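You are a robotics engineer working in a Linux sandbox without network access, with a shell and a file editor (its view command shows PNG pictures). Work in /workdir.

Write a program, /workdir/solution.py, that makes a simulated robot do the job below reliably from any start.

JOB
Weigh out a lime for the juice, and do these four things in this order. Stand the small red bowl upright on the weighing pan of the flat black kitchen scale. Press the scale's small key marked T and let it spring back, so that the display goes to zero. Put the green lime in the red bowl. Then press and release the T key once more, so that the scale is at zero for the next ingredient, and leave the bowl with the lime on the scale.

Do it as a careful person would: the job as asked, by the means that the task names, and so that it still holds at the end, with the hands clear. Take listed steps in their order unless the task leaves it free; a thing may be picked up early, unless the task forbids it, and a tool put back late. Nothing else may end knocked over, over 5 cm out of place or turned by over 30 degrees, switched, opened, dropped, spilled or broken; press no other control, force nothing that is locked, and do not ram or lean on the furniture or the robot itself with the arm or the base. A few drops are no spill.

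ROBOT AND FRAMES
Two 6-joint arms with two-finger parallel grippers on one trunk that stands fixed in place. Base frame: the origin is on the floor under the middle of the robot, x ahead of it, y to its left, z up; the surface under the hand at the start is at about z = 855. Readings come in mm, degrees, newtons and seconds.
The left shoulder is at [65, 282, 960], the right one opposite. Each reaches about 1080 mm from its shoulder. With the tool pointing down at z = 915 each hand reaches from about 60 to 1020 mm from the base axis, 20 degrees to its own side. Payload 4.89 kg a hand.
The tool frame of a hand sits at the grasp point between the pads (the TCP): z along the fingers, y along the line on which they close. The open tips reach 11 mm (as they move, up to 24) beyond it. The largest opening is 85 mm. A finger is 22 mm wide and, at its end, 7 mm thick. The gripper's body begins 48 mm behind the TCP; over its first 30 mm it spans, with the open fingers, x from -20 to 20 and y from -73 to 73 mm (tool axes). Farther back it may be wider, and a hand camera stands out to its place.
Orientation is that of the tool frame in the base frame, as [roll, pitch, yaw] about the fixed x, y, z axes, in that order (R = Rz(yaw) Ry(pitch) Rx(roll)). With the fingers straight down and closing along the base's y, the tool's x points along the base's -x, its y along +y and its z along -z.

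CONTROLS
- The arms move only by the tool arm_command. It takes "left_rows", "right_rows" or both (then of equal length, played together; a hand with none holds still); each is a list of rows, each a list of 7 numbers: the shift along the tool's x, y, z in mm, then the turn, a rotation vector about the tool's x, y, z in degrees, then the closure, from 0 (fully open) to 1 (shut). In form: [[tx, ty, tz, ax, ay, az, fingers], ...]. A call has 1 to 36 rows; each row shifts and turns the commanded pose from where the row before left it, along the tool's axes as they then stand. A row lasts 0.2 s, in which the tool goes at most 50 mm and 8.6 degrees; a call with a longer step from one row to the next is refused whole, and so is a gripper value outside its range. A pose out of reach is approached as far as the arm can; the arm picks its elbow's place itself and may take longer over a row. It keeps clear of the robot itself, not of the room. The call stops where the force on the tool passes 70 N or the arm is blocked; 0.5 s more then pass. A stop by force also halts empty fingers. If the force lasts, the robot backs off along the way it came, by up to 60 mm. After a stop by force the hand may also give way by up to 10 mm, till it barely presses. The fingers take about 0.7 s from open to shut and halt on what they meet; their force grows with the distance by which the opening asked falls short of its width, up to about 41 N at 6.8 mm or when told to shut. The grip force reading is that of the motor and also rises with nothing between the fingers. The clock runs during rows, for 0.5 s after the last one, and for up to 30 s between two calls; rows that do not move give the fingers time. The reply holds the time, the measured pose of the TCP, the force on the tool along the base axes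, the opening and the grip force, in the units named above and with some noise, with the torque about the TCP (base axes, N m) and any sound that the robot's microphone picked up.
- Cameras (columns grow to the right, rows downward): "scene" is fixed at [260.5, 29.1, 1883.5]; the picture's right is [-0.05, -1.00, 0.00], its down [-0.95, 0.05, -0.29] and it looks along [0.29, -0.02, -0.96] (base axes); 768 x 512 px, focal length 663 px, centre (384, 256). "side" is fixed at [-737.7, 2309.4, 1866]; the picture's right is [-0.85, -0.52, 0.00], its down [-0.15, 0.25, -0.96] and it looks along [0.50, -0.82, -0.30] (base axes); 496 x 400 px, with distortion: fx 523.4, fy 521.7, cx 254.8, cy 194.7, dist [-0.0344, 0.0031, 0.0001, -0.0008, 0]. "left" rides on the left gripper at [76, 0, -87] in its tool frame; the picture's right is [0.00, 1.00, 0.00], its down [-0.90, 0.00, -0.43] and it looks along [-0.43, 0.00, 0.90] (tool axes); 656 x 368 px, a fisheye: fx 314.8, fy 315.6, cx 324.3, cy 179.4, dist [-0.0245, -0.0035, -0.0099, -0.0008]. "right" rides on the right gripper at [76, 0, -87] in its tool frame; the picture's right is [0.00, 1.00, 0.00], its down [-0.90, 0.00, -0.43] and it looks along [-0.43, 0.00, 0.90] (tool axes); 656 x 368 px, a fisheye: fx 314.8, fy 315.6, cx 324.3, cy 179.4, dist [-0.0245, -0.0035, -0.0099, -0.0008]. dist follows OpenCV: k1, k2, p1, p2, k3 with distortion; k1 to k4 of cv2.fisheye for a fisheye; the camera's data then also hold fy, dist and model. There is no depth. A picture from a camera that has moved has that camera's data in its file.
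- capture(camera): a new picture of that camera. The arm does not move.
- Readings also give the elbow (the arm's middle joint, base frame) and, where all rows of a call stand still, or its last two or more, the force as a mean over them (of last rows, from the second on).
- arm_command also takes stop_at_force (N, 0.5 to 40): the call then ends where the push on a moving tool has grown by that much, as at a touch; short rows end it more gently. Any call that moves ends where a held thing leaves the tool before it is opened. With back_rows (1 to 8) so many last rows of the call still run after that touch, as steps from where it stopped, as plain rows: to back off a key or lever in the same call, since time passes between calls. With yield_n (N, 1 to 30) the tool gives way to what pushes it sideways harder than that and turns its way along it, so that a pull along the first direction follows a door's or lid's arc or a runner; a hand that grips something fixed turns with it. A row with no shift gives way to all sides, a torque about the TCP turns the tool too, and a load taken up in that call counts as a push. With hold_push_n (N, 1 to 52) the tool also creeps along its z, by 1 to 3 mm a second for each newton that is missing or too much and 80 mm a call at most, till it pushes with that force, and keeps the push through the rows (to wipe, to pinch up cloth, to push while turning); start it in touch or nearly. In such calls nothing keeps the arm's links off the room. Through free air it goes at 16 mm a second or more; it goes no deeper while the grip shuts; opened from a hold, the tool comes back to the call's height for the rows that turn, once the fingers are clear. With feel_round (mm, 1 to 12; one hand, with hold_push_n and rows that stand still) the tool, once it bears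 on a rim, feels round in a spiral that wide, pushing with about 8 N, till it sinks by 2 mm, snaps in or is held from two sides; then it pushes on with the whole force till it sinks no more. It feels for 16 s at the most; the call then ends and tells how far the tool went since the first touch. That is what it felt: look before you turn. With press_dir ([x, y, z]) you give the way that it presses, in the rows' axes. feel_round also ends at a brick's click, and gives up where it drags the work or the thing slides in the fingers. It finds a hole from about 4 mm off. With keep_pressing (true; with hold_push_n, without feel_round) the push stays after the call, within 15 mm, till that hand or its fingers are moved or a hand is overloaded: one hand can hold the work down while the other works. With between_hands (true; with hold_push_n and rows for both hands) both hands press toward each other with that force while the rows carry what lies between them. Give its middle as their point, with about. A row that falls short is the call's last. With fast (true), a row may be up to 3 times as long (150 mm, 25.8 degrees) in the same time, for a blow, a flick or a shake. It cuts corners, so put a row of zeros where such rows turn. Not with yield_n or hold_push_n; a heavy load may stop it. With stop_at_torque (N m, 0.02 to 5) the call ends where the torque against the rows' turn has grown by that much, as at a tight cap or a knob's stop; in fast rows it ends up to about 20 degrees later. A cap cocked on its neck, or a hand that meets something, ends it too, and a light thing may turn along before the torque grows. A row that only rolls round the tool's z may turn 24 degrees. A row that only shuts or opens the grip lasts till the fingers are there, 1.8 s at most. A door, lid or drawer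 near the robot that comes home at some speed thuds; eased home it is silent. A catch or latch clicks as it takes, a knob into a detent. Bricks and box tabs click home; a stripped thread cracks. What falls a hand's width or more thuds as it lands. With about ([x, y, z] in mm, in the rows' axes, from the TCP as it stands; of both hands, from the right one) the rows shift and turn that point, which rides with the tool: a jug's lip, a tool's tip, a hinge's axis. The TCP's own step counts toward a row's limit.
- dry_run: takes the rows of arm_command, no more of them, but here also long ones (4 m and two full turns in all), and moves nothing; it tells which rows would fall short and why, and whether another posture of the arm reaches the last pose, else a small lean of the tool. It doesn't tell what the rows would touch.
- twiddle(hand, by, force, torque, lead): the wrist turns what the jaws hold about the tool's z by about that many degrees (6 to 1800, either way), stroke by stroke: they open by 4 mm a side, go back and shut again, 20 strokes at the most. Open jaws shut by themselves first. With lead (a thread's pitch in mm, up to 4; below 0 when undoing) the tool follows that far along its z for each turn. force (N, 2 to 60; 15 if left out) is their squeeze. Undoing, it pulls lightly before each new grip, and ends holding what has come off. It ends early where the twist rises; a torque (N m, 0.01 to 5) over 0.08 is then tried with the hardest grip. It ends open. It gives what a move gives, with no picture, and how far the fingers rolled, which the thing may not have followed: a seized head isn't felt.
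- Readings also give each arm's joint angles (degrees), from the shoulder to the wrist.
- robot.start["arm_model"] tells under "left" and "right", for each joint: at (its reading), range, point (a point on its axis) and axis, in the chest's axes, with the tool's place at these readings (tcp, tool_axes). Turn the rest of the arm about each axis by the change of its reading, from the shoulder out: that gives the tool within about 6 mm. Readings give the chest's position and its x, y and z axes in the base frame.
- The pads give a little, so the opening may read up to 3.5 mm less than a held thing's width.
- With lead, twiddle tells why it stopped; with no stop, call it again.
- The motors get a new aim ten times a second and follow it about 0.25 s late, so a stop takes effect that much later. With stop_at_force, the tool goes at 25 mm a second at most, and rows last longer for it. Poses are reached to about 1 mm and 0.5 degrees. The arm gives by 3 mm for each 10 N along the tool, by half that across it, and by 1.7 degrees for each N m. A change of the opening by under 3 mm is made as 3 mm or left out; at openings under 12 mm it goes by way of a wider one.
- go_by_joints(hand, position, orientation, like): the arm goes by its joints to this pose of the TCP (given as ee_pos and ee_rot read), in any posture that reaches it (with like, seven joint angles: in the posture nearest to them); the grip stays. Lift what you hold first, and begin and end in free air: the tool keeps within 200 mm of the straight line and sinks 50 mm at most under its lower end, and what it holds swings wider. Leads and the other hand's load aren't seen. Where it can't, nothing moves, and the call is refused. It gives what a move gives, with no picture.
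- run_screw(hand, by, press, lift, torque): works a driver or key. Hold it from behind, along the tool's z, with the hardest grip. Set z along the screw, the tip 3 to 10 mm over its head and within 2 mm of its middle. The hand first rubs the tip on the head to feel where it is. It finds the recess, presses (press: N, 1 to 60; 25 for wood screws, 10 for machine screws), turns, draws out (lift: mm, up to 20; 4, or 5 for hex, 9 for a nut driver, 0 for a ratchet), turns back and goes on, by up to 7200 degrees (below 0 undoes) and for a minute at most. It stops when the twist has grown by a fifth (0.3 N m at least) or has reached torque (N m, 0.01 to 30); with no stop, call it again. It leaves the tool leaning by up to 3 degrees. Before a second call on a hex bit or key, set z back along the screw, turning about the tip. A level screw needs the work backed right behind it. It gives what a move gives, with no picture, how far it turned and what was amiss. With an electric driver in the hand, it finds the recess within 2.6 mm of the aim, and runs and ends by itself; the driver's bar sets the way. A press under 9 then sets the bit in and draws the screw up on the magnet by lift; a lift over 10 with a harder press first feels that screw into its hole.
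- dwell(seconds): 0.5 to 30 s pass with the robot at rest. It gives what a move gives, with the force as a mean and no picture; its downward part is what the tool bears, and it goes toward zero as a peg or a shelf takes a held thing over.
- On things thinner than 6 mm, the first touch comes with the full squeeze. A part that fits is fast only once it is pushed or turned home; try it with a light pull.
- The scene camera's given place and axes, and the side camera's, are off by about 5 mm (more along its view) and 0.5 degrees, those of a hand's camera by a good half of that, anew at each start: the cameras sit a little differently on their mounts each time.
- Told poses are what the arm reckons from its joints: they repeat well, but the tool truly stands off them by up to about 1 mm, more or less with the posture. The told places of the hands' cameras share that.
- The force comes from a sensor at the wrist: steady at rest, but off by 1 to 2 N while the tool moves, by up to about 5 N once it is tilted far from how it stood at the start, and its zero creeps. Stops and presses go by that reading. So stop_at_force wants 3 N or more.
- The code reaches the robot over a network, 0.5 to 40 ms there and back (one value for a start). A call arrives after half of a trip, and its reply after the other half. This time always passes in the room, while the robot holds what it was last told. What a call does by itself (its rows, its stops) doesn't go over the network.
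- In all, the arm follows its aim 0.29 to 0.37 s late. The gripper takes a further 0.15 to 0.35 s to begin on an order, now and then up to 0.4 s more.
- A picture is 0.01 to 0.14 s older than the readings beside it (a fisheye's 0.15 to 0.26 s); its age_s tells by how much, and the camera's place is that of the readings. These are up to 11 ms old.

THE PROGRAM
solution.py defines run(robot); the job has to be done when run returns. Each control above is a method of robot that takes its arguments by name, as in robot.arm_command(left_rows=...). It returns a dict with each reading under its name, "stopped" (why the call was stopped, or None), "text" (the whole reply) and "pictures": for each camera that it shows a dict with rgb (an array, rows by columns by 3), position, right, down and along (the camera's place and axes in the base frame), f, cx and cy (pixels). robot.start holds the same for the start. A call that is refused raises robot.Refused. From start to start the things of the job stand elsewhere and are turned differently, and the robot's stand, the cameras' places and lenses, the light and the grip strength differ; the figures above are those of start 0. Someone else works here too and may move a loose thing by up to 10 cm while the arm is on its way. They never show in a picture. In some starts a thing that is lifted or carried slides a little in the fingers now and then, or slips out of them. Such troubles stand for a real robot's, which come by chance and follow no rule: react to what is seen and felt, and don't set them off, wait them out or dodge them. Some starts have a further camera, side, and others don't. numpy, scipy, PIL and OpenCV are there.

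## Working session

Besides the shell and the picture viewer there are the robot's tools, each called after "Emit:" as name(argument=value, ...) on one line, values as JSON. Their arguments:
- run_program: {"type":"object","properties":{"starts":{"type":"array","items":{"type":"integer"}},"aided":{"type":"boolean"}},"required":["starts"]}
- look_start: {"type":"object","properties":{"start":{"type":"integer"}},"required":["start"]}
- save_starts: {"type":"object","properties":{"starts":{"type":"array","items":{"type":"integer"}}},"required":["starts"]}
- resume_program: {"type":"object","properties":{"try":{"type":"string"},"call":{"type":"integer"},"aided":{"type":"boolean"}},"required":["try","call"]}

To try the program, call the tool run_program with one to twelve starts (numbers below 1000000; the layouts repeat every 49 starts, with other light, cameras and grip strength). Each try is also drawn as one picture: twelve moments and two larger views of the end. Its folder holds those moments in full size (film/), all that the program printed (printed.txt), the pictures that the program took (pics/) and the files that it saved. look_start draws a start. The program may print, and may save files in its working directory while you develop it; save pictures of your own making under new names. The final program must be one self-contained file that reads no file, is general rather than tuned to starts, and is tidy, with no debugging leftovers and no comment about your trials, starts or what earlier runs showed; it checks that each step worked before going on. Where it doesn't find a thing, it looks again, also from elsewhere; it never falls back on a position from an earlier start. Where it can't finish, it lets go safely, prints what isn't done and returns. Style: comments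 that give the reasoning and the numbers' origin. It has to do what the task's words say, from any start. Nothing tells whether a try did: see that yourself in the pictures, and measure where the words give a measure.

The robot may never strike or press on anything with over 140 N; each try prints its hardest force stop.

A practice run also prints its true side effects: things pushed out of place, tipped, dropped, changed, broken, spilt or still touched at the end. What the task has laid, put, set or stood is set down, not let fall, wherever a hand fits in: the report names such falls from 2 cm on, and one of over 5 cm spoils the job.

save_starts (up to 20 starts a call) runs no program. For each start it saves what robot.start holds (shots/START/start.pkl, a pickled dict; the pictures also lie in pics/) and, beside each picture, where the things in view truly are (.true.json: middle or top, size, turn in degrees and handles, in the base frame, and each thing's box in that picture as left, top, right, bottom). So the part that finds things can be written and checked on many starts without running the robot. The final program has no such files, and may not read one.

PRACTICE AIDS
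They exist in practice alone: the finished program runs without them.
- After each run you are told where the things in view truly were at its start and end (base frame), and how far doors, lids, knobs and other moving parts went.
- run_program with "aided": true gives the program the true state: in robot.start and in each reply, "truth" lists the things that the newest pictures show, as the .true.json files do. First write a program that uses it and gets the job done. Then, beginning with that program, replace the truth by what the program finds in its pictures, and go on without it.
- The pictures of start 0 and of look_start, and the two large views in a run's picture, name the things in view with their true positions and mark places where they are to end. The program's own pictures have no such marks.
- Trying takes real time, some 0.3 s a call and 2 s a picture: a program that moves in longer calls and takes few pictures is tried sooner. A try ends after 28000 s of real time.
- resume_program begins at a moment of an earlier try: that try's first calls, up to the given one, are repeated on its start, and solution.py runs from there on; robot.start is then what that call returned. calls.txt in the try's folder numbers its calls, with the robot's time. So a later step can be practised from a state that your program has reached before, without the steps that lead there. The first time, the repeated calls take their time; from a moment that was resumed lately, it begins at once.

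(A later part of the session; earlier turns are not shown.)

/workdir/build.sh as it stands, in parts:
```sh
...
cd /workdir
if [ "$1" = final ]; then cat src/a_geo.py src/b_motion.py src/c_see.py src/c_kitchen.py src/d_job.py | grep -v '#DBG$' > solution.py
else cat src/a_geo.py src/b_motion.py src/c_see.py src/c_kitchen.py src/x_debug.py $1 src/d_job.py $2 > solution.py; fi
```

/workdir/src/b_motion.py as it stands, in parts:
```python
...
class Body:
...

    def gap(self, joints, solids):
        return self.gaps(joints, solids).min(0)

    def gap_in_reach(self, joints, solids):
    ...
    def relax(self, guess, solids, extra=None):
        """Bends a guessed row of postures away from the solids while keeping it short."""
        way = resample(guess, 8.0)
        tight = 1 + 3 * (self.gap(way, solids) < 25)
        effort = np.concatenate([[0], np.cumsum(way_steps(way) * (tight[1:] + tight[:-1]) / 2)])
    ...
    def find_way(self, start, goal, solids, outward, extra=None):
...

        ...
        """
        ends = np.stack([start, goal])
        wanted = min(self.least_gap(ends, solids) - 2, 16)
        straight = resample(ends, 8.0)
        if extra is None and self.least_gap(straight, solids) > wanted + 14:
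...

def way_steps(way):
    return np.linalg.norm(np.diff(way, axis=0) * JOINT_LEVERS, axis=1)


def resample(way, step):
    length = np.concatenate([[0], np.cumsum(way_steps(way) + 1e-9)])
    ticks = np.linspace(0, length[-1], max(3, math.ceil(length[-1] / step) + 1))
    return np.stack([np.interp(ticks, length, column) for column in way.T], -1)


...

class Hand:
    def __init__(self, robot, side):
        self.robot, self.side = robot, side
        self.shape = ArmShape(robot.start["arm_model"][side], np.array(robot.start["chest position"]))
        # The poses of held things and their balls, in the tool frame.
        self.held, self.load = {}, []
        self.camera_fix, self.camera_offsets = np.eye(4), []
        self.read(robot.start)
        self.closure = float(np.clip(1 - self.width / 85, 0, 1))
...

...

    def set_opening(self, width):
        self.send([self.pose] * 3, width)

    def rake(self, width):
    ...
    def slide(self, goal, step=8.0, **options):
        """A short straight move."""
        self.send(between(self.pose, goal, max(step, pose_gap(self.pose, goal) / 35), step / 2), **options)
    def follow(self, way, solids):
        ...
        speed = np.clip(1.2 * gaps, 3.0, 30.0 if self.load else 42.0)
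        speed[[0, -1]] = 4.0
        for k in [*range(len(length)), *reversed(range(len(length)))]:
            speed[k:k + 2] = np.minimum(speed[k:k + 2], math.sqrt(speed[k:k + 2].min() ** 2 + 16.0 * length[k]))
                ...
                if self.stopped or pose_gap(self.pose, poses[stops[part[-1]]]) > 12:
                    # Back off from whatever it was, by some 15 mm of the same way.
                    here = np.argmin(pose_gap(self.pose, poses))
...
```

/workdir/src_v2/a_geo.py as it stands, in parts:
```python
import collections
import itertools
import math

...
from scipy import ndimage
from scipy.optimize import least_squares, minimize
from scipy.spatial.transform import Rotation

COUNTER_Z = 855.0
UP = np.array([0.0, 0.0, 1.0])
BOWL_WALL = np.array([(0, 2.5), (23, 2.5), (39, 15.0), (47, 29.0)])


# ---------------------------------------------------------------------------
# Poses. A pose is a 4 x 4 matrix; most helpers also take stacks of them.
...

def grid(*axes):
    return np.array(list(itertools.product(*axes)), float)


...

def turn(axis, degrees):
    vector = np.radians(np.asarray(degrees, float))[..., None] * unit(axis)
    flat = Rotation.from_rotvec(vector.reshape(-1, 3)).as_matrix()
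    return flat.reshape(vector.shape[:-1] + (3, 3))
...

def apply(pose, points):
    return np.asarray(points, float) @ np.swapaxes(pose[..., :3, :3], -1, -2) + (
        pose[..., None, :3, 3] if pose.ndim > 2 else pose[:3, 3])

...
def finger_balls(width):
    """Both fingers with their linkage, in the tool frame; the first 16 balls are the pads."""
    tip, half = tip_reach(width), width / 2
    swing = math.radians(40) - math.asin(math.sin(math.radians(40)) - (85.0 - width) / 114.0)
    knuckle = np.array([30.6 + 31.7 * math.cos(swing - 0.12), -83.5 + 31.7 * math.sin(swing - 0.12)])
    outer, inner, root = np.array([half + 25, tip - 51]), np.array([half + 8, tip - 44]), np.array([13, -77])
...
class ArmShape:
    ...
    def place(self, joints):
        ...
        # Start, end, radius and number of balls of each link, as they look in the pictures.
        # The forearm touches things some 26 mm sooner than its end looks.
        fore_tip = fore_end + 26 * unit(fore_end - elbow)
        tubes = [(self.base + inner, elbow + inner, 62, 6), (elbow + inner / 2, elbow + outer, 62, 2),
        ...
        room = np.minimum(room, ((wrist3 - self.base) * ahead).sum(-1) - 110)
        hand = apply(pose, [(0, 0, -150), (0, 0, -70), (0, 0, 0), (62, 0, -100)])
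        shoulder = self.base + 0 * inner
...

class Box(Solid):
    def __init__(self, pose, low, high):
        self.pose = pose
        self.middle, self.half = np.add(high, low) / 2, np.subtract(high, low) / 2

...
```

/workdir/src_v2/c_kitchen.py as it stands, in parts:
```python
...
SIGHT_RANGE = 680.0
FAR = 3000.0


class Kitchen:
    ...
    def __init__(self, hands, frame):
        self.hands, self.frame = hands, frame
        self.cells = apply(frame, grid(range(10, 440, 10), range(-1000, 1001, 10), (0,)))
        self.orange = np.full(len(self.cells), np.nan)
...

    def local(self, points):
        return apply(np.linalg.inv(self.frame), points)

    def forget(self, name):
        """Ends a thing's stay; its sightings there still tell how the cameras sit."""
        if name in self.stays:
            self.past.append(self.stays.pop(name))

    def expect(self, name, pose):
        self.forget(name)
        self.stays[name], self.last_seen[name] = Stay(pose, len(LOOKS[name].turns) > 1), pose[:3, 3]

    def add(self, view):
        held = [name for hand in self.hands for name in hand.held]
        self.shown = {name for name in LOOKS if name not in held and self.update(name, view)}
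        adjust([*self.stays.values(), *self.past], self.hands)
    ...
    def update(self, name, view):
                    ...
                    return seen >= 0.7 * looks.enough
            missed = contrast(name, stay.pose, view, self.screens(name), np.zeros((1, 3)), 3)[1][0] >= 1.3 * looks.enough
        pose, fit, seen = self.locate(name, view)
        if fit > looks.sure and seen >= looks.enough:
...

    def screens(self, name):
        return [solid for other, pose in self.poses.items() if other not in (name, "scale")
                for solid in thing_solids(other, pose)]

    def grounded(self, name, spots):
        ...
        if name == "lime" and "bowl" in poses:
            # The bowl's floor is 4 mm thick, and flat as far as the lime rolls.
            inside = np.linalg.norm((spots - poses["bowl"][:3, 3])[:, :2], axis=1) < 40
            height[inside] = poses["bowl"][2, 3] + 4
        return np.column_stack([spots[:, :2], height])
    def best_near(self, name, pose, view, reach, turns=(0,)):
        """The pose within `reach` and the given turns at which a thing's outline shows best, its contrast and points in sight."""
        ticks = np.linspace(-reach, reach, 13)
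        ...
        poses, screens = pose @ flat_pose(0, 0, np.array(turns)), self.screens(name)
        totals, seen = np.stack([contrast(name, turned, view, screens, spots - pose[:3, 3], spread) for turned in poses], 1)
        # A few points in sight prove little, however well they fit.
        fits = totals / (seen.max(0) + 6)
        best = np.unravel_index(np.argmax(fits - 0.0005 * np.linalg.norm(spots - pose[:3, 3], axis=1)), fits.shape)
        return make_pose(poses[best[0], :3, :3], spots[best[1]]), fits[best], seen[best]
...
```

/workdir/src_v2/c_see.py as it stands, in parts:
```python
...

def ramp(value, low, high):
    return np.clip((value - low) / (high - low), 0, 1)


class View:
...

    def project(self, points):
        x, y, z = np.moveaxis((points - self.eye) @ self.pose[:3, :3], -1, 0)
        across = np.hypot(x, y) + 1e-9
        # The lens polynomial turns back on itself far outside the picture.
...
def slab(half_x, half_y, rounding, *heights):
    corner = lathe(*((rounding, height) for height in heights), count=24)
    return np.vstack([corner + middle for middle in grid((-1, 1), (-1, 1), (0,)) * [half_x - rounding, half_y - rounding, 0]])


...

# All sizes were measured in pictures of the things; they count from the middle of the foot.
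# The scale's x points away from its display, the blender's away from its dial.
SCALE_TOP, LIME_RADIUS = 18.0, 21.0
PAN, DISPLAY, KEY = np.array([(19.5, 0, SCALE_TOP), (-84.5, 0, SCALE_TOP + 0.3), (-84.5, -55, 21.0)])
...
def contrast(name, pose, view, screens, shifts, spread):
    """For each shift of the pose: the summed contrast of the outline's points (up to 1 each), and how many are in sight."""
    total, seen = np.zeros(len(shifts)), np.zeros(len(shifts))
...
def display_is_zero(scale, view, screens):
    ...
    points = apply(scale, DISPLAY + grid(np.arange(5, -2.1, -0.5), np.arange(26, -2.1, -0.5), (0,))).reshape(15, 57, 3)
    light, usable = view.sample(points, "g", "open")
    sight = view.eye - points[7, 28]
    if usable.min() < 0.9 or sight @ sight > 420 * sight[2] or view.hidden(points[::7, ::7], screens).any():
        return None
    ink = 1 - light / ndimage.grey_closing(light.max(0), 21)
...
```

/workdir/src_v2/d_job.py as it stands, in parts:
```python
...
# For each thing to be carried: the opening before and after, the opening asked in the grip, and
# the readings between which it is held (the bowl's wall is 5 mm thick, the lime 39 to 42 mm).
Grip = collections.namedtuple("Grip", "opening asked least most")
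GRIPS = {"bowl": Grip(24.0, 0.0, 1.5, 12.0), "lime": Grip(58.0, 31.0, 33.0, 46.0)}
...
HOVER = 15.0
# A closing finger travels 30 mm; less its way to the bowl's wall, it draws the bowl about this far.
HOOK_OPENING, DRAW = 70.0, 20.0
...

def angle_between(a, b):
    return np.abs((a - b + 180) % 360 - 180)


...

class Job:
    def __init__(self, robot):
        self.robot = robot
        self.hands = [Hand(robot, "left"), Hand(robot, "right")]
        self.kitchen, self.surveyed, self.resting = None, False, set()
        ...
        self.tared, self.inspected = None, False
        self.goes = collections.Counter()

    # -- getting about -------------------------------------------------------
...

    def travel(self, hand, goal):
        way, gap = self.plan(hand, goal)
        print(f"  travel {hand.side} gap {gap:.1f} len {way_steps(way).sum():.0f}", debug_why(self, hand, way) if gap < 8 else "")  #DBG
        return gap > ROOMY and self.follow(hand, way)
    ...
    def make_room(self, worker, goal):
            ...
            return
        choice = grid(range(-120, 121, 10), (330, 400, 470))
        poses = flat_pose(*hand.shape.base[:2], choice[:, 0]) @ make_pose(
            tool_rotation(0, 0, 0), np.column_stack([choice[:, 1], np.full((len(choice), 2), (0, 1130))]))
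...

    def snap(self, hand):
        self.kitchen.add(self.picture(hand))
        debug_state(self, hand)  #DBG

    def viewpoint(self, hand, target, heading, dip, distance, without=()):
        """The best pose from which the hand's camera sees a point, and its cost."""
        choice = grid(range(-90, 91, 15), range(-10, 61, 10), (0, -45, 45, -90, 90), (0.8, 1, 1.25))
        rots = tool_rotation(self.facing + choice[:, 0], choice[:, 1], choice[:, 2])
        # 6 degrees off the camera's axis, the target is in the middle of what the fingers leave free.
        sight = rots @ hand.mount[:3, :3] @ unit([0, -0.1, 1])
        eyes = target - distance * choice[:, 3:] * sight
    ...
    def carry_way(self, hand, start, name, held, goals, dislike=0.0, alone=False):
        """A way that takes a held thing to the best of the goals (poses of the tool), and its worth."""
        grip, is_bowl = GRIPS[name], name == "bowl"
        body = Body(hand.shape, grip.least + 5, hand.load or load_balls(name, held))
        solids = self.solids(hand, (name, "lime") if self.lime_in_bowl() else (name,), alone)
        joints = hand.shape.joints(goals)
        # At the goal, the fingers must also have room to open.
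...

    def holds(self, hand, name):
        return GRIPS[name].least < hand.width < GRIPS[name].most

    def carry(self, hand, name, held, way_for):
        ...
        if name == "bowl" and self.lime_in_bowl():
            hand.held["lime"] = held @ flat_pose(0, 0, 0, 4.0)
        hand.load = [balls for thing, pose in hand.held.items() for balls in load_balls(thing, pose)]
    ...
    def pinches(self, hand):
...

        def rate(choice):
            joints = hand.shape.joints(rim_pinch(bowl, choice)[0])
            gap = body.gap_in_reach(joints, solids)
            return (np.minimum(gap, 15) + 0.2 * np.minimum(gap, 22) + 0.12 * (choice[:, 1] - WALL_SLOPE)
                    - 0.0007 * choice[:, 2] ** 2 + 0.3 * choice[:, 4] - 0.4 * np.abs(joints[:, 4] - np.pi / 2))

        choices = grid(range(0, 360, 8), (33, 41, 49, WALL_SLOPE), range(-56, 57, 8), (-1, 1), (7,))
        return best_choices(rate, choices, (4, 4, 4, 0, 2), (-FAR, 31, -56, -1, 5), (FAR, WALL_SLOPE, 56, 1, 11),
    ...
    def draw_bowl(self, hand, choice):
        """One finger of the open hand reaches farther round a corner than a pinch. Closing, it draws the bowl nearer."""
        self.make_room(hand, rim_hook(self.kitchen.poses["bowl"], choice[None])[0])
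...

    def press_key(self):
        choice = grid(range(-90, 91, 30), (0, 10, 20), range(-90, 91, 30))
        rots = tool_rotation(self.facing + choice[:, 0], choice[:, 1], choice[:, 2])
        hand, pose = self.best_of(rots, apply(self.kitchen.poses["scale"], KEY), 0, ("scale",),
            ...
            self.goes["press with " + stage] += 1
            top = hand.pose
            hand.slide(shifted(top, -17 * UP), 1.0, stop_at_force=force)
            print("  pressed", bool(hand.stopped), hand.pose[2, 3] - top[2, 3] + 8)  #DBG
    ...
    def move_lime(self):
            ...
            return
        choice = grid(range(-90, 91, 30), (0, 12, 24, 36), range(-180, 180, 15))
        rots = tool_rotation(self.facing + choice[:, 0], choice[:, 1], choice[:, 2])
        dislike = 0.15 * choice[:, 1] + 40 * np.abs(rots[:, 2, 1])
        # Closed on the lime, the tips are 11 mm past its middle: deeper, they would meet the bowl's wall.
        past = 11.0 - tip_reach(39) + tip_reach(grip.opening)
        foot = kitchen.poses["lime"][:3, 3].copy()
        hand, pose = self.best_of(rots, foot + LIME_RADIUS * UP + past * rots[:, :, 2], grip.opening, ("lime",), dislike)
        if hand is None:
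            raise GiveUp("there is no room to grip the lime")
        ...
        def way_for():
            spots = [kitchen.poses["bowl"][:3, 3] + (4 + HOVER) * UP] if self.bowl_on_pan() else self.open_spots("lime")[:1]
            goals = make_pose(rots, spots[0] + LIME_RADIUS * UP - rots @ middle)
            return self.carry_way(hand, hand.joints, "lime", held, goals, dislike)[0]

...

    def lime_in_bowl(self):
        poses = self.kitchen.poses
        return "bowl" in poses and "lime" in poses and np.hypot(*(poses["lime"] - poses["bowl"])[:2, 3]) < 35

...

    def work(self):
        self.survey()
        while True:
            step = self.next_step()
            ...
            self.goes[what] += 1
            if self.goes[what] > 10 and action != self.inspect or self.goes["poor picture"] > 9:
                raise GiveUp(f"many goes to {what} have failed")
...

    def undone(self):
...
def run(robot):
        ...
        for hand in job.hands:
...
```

```bash
cd /workdir && python3 - <<'E'
def edit(p, pairs):
    s=open(p).read()
    for old,new in pairs:
        assert s.count(old)==1,(p,s.count(old),old)
        s=s.replace(old,new)
    open(p,'w').write(s)

edit('src/a_geo.py',[
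('import collections\n','''"""Weighs out a lime: bowl on the scale's pan, T key, lime in the bowl, T key again.

The hand cameras find the counter and the things on it by their outlines, and every later picture
corrects that map. Ways for the whole arm are planned against it, since the bowl stands between tall
things. After each step the scale is looked at, and the next step is chosen from what is seen there;
so a slip, or a thing that someone has moved, only leads to another go.

Lengths are in mm and angles in degrees, unless a comment says otherwise. The sizes of the things and
of the arm's links are measured from pictures; those of the fingers come from the robot's description.
"""

import collections
'''),
('from scipy.optimize import least_squares, minimize','from scipy.optimize import minimize'),
('''COUNTER_Z = 855.0
UP = np.array([0.0, 0.0, 1.0])
BOWL_WALL =''','''# The height of the work top, from the robot's description.
COUNTER_Z = 855.0
UP = np.array([0.0, 0.0, 1.0])
# The middle of the bowl's wall, from its axis to its rim, as (radius, height).
BOWL_WALL ='''),
('''def grid(*axes):
''','''def grid(*axes):
    """All combinations of the given values, one to a row."""
'''),
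('''def turn(axis, degrees):
''','''def turn(axis, degrees):
    """The rotation matrix about an axis."""
'''),
('''def apply(pose, points):
''','''def apply(pose, points):
    """Points given in a pose's own frame, in the frame that the pose is given in."""
'''),
('''    tip, half = tip_reach(width), width / 2
''','''    tip, half = tip_reach(width), width / 2
    # Each side is a four-bar linkage: a knuckle of 32 mm drives the outer link, and the inner one hangs on the palm.
'''),
('''        # The forearm touches things some 26 mm sooner than its end looks.
''','''        # The forearm needs 26 mm more room beyond the wrist's axis than it shows.
'''),
('''        hand = apply(pose, [(0, 0, -150)''','''        # The hand, as four balls of 45 mm, must also stay off the upper arm, the forearm and the shoulder.
        hand = apply(pose, [(0, 0, -150)'''),
('''class Box(Solid):
''','''class Box(Solid):
    """A box between two corners, given in the frame of a pose."""

'''),
])

edit('src/b_motion.py',[
('''    def gap(self, joints, solids):
''','''    def gap(self, joints, solids):
        """The least of these distances, for each posture."""
'''),
('''        way = resample(guess, 8.0)
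        tight''','''        # Postures lie 50 mm apart, and four times as densely where something is within 25 mm.
        way = resample(guess, 8.0)
        tight'''),
('''        ends = np.stack([start, goal])
        wanted''','''        ends = np.stack([start, goal])
        # No way is roomier than its ends, and 16 mm is several times the error of the map.
        wanted'''),
('''def way_steps(way):
''','''def way_steps(way):
    """The lengths of a way's steps, roughly in mm at the hand."""
'''),
('''def resample(way, step):
''','''def resample(way, step):
    """The same way, in even steps."""
'''),
('''class Hand:
''','''class Hand:
    """One arm: its latest readings, what it holds, and the calls that move it."""

'''),
('''        self.camera_fix, self.camera_offsets = np.eye(4), []
''','''        # How the camera truly sits against its told pose, and what the fingers' outlines told of that.
        self.camera_fix, self.camera_offsets = np.eye(4), []
'''),
('''    def set_opening(self, width):
''','''    def set_opening(self, width):
        """Three rows at rest give the fingers their time."""
'''),
('''        """A short straight move."""''','''        """A short straight move, in rows of `step` mm; in longer ones if a call's 36 rows wouldn't do."""'''),
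('''        speed[[0, -1]] = 4.0
''','''        # The hand starts and ends slowly, and its speed changes by 8 mm at most from row to row.
        speed[[0, -1]] = 4.0
'''),
('''                    # Back off from whatever it was, by some 15 mm of the same way.''','''                    # Back off from whatever it was, by four of the way's own steps.'''),
])

edit('src/c_see.py',[
('''def ramp(value, low, high):
''','''def ramp(value, low, high):
    """0 up to `low`, 1 from `high` on, and even in between."""
'''),
('''    def project(self, points):
''','''    def project(self, points):
        """The pixels at which points appear, by OpenCV's fisheye model."""
'''),
('''    corner = lathe(*((rounding, height) for height in heights), count=24)
    return np.vstack([corner + middle for middle in grid((-1, 1), (-1, 1), (0,)) * [half_x - rounding, half_y - rounding, 0]])
''','''    """Corners of a box with rounded upright edges."""
    corner = lathe(*((rounding, height) for height in heights), count=24)
    middles = grid((-1, 1), (-1, 1), (0,)) * [half_x - rounding, half_y - rounding, 0]
    return np.vstack([corner + middle for middle in middles])
'''),
('''# All sizes were measured in pictures of the things; they count from the middle of the foot.
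# The scale's x points away from its display, the blender's away from its dial.
''','''# Sizes count from the middle of a thing's foot. The scale's x points away from its display, the
# blender's away from its dial. The T key is the round one to the right of the display.
'''),
('''    """For each shift of the pose: the summed contrast of the outline's points (up to 1 each), and how many are in sight."""''',
 '''    """For each shift of the pose: the summed contrast of the outline's points (up to 1 each), and how many show."""'''),
('''    light, usable = view.sample(points, "g", "open")
    sight = view.eye - points[7, 28]
''','''    light, usable = view.sample(points, "g", "open")
    sight = view.eye - points[7, 28]
    # From farther than 420 mm straight above, or less at a slant, the strokes blur into each other.
'''),
])

edit('src/c_kitchen.py',[
('''FAR = 3000.0
''','''# Beyond all reach: stands for "no limit".
FAR = 3000.0
'''),
('''        self.cells = apply(frame''','''        # Spots on the work top, 10 mm apart, and how orange it looks just above each.
        self.cells = apply(frame'''),
('''    def local(self, points):
''','''    def local(self, points):
        """Points as depth from the counter's edge, place along it, and height above it."""
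'''),
('''    def expect(self, name, pose):
''','''    def expect(self, name, pose):
        """Begins a thing's stay at a pose; the next pictures confirm it or not."""
'''),
('''    def add(self, view):
''','''    def add(self, view):
        """Brings the map up to date with a new picture."""
'''),
('''            missed = contrast(name, stay.pose, view, self.screens(name), np.zeros((1, 3)), 3)[1][0] >= 1.3 * looks.enough
''','''            # It counts as gone only if its old place lies in plain sight.
            in_sight = contrast(name, stay.pose, view, self.screens(name), np.zeros((1, 3)), 3)[1][0]
            missed = in_sight >= 1.3 * looks.enough
'''),
('''    def screens(self, name):
''','''    def screens(self, name):
        """The solids that may hide a thing from a camera."""
'''),
('''        """The pose within `reach` and the given turns at which a thing's outline shows best, its contrast and points in sight."""''',
 '''        """The pose within `reach` and `turns` at which a thing's outline shows best; its contrast; points in sight."""'''),
('''        totals, seen = np.stack([contrast(name, turned, view, screens, spots - pose[:3, 3], spread) for turned in poses], 1)
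''','''        shifts = spots - pose[:3, 3]
        totals, seen = np.stack([contrast(name, turned, view, screens, shifts, spread) for turned in poses], 1)
'''),
('''np.linalg.norm(spots - pose[:3, 3], axis=1)), fits.shape)''','''np.linalg.norm(shifts, axis=1)), fits.shape)'''),
('''        if name in self.stays:
            spots = spots[np''','''        if name in self.stays:
            # Someone may move a thing by 100 mm; the rest allows for a poor first sighting.
            spots = spots[np'''),
])

edit('src/d_job.py',[
('''# the readings between which it is held (the bowl's wall is 5 mm thick, the lime 39 to 42 mm).
''','''# the readings between which it is held. The bowl's wall is 5 mm thick and takes the full squeeze;
# the lime is 39 to 42 mm across, and is squeezed only with some 15 N, forty times its weight.
'''),
('''# A closing finger travels 30 mm; less its way to the bowl's wall, it draws the bowl about this far.''',
 '''# Closing from 70 to 20 mm, a finger travels 25 mm; less its way to the wall, it draws the bowl 20 mm.'''),
('''def angle_between(a, b):
''','''def angle_between(a, b):
    """The difference of two headings, from 0 to 180."""
'''),
('''class Job:
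''','''class Job:
    """The steps of the job, and the choice of the next one."""

'''),
('''        self.goes = collections.Counter()
''','''        # How often each step has been tried.
        self.goes = collections.Counter()
'''),
('''    def travel(self, hand, goal):
''','''    def travel(self, hand, goal):
        """Goes to a pose if there is a roomy way. True if the hand got there."""
'''),
('''        choice = grid(range(-120, 121, 10), (330, 400, 470))
''','''        # Parking places lie round the shoulder, at about the height at which the hands start.
        choice = grid(range(-120, 121, 10), (330, 400, 470))
'''),
('''    def snap(self, hand):
''','''    def snap(self, hand):
        """Takes a picture from where the hand is, and updates the map."""
'''),
('''        """The best pose from which the hand's camera sees a point, and its cost."""
''','''        """The best pose from which the hand's camera sees a point, and its cost.

        The cost counts in degrees off the wanted line of sight; 1000 is added where the arm has no room.
        """
'''),
('''        """A way that takes a held thing to the best of the goals (poses of the tool), and its worth."""
''','''        """A way that takes a held thing to the best of the goals (poses of the tool), and its worth.

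        The worth is the way's least gap, less a little if the thing must go high or tilted.
        """
'''),
('''    def holds(self, hand, name):
''','''    def holds(self, hand, name):
        """A thing that has slipped out lets the fingers close on."""
'''),
('''        def rate(choice):
            joints = hand.shape.joints(rim_pinch(bowl, choice)[0])
''','''        def rate(choice):
            # Room counts most; then pads that lie along the wall, little slant, and a deep hold.
            joints = hand.shape.joints(rim_pinch(bowl, choice)[0])
'''),
('''        choices = grid(range(0, 360, 8)''','''        # With pads flatter than 31 degrees, the wall would squirt out from between them.
        choices = grid(range(0, 360, 8)'''),
('''        """One finger of the open hand reaches farther round a corner than a pinch. Closing, it draws the bowl nearer."""''',
 '''        """One open finger reaches farther round a corner than a pinch. Closing, it draws the bowl nearer."""'''),
('''    def press_key(self):
''','''    def press_key(self):
        """One go at the T key: down on it with the shut finger tips till it resists, then up and off it."""
'''),
('''            top = hand.pose
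''','''            # From 8 mm above the key: its travel is 2 mm, and the rest allows for the map and the arm's give.
            top = hand.pose
'''),
('''        choice = grid(range(-90, 91, 30), (0, 12, 24, 36), range(-180, 180, 15))
        rots = tool_rotation(self.facing + choice[:, 0], choice[:, 1], choice[:, 2])
''','''        choice = grid(range(-90, 91, 30), (0, 12, 24, 36), range(-180, 180, 15))
        rots = tool_rotation(self.facing + choice[:, 0], choice[:, 1], choice[:, 2])
        # The fingers should point down and close level, so that the lime doesn't roll away.
'''),
('''        hand, pose = self.best_of(rots, foot + LIME_RADIUS * UP + past * rots[:, :, 2], grip.opening, ("lime",), dislike)
''','''        tips = foot + LIME_RADIUS * UP + past * rots[:, :, 2]
        hand, pose = self.best_of(rots, tips, grip.opening, ("lime",), dislike)
'''),
('''            spots = [kitchen.poses["bowl"][:3, 3] + (4 + HOVER) * UP] if self.bowl_on_pan() else self.open_spots("lime")[:1]
            goals = make_pose(rots, spots[0] + LIME_RADIUS * UP - rots @ middle)
''','''            if self.bowl_on_pan():
                spot = kitchen.poses["bowl"][:3, 3] + (BOWL_FLOOR + HOVER) * UP
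            else:
                spot = self.open_spots("lime")[0]
            goals = make_pose(rots, spot + LIME_RADIUS * UP - rots @ middle)
'''),
('''held @ flat_pose(0, 0, 0, 4.0)''','''held @ flat_pose(0, 0, 0, BOWL_FLOOR)'''),
('''    def lime_in_bowl(self):
''','''    def lime_in_bowl(self):
        """Beside the bowl, the lime's middle would be at least 60 mm from its axis; inside, it rolls 15 mm."""
'''),
('''    def work(self):
''','''    def work(self):
        """Takes step after step till the job is seen to be done."""
'''),
('''            if self.goes[what] > 10 and action != self.inspect or self.goes["poor picture"] > 9:''',
 '''            if (self.goes[what] > 10 and action != self.inspect) or self.goes["poor picture"] > 9:'''),
('''    def undone(self):
''','''    def let_go(self):
        """Sets down whatever is still in a hand."""
        for hand in self.hands:
            if hand.held:
                with contextlib.suppress(self.robot.Refused):
                    self.set_down(hand)

    def undone(self):
        """The steps that are still open, as far as the last pictures tell."""
'''),
('''    except (GiveUp, robot.Refused) as reason:
        for hand in job.hands:
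            if hand.held:
                job.set_down(hand)
        print(f"Stopped: {reason}. Not done: {'; '.join(job.undone())}.")
    except Exception:  #DBG
        import traceback; print(traceback.format_exc())  #DBG
''','''    except Exception as reason:
        import traceback; print(traceback.format_exc())  #DBG
        # Whether given up, refused or unforeseen: nothing may be left hanging in a hand.
        job.let_go()
        print(f"Stopped: {reason}. Not done: {'; '.join(job.undone())}.")
'''),
])
edit('src/a_geo.py',[('import collections\n','import collections\nimport contextlib\n'),
('''(39, 15.0), (47, 29.0)])
''','''(39, 15.0), (47, 29.0)])
# The thickness of its floor, on which the lime comes to lie.
BOWL_FLOOR = 4.0
''')])
edit('src/c_kitchen.py',[('''            # The bowl's floor is 4 mm thick, and flat as far as the lime rolls.
''','''            # The bowl's floor is flat as far as the lime rolls.
'''),('''poses["bowl"][2, 3] + 4''','''poses["bowl"][2, 3] + BOWL_FLOOR''')])
E
./build.sh final; awk 'length>120{print FILENAME": "FNR": "length}' solution.py; python3 -c "import solution"; ./build.sh; python3 -c "import solution"
python3 -c "
for l in (24,39,42,13,38,36,21,27,23,47,11,3): print(l, 49*70+l)"
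```

```text
24 3454
39 3469
42 3472
13 3443
38 3468
36 3466
21 3451
27 3457
23 3453
47 3477
11 3441
3 3433
```

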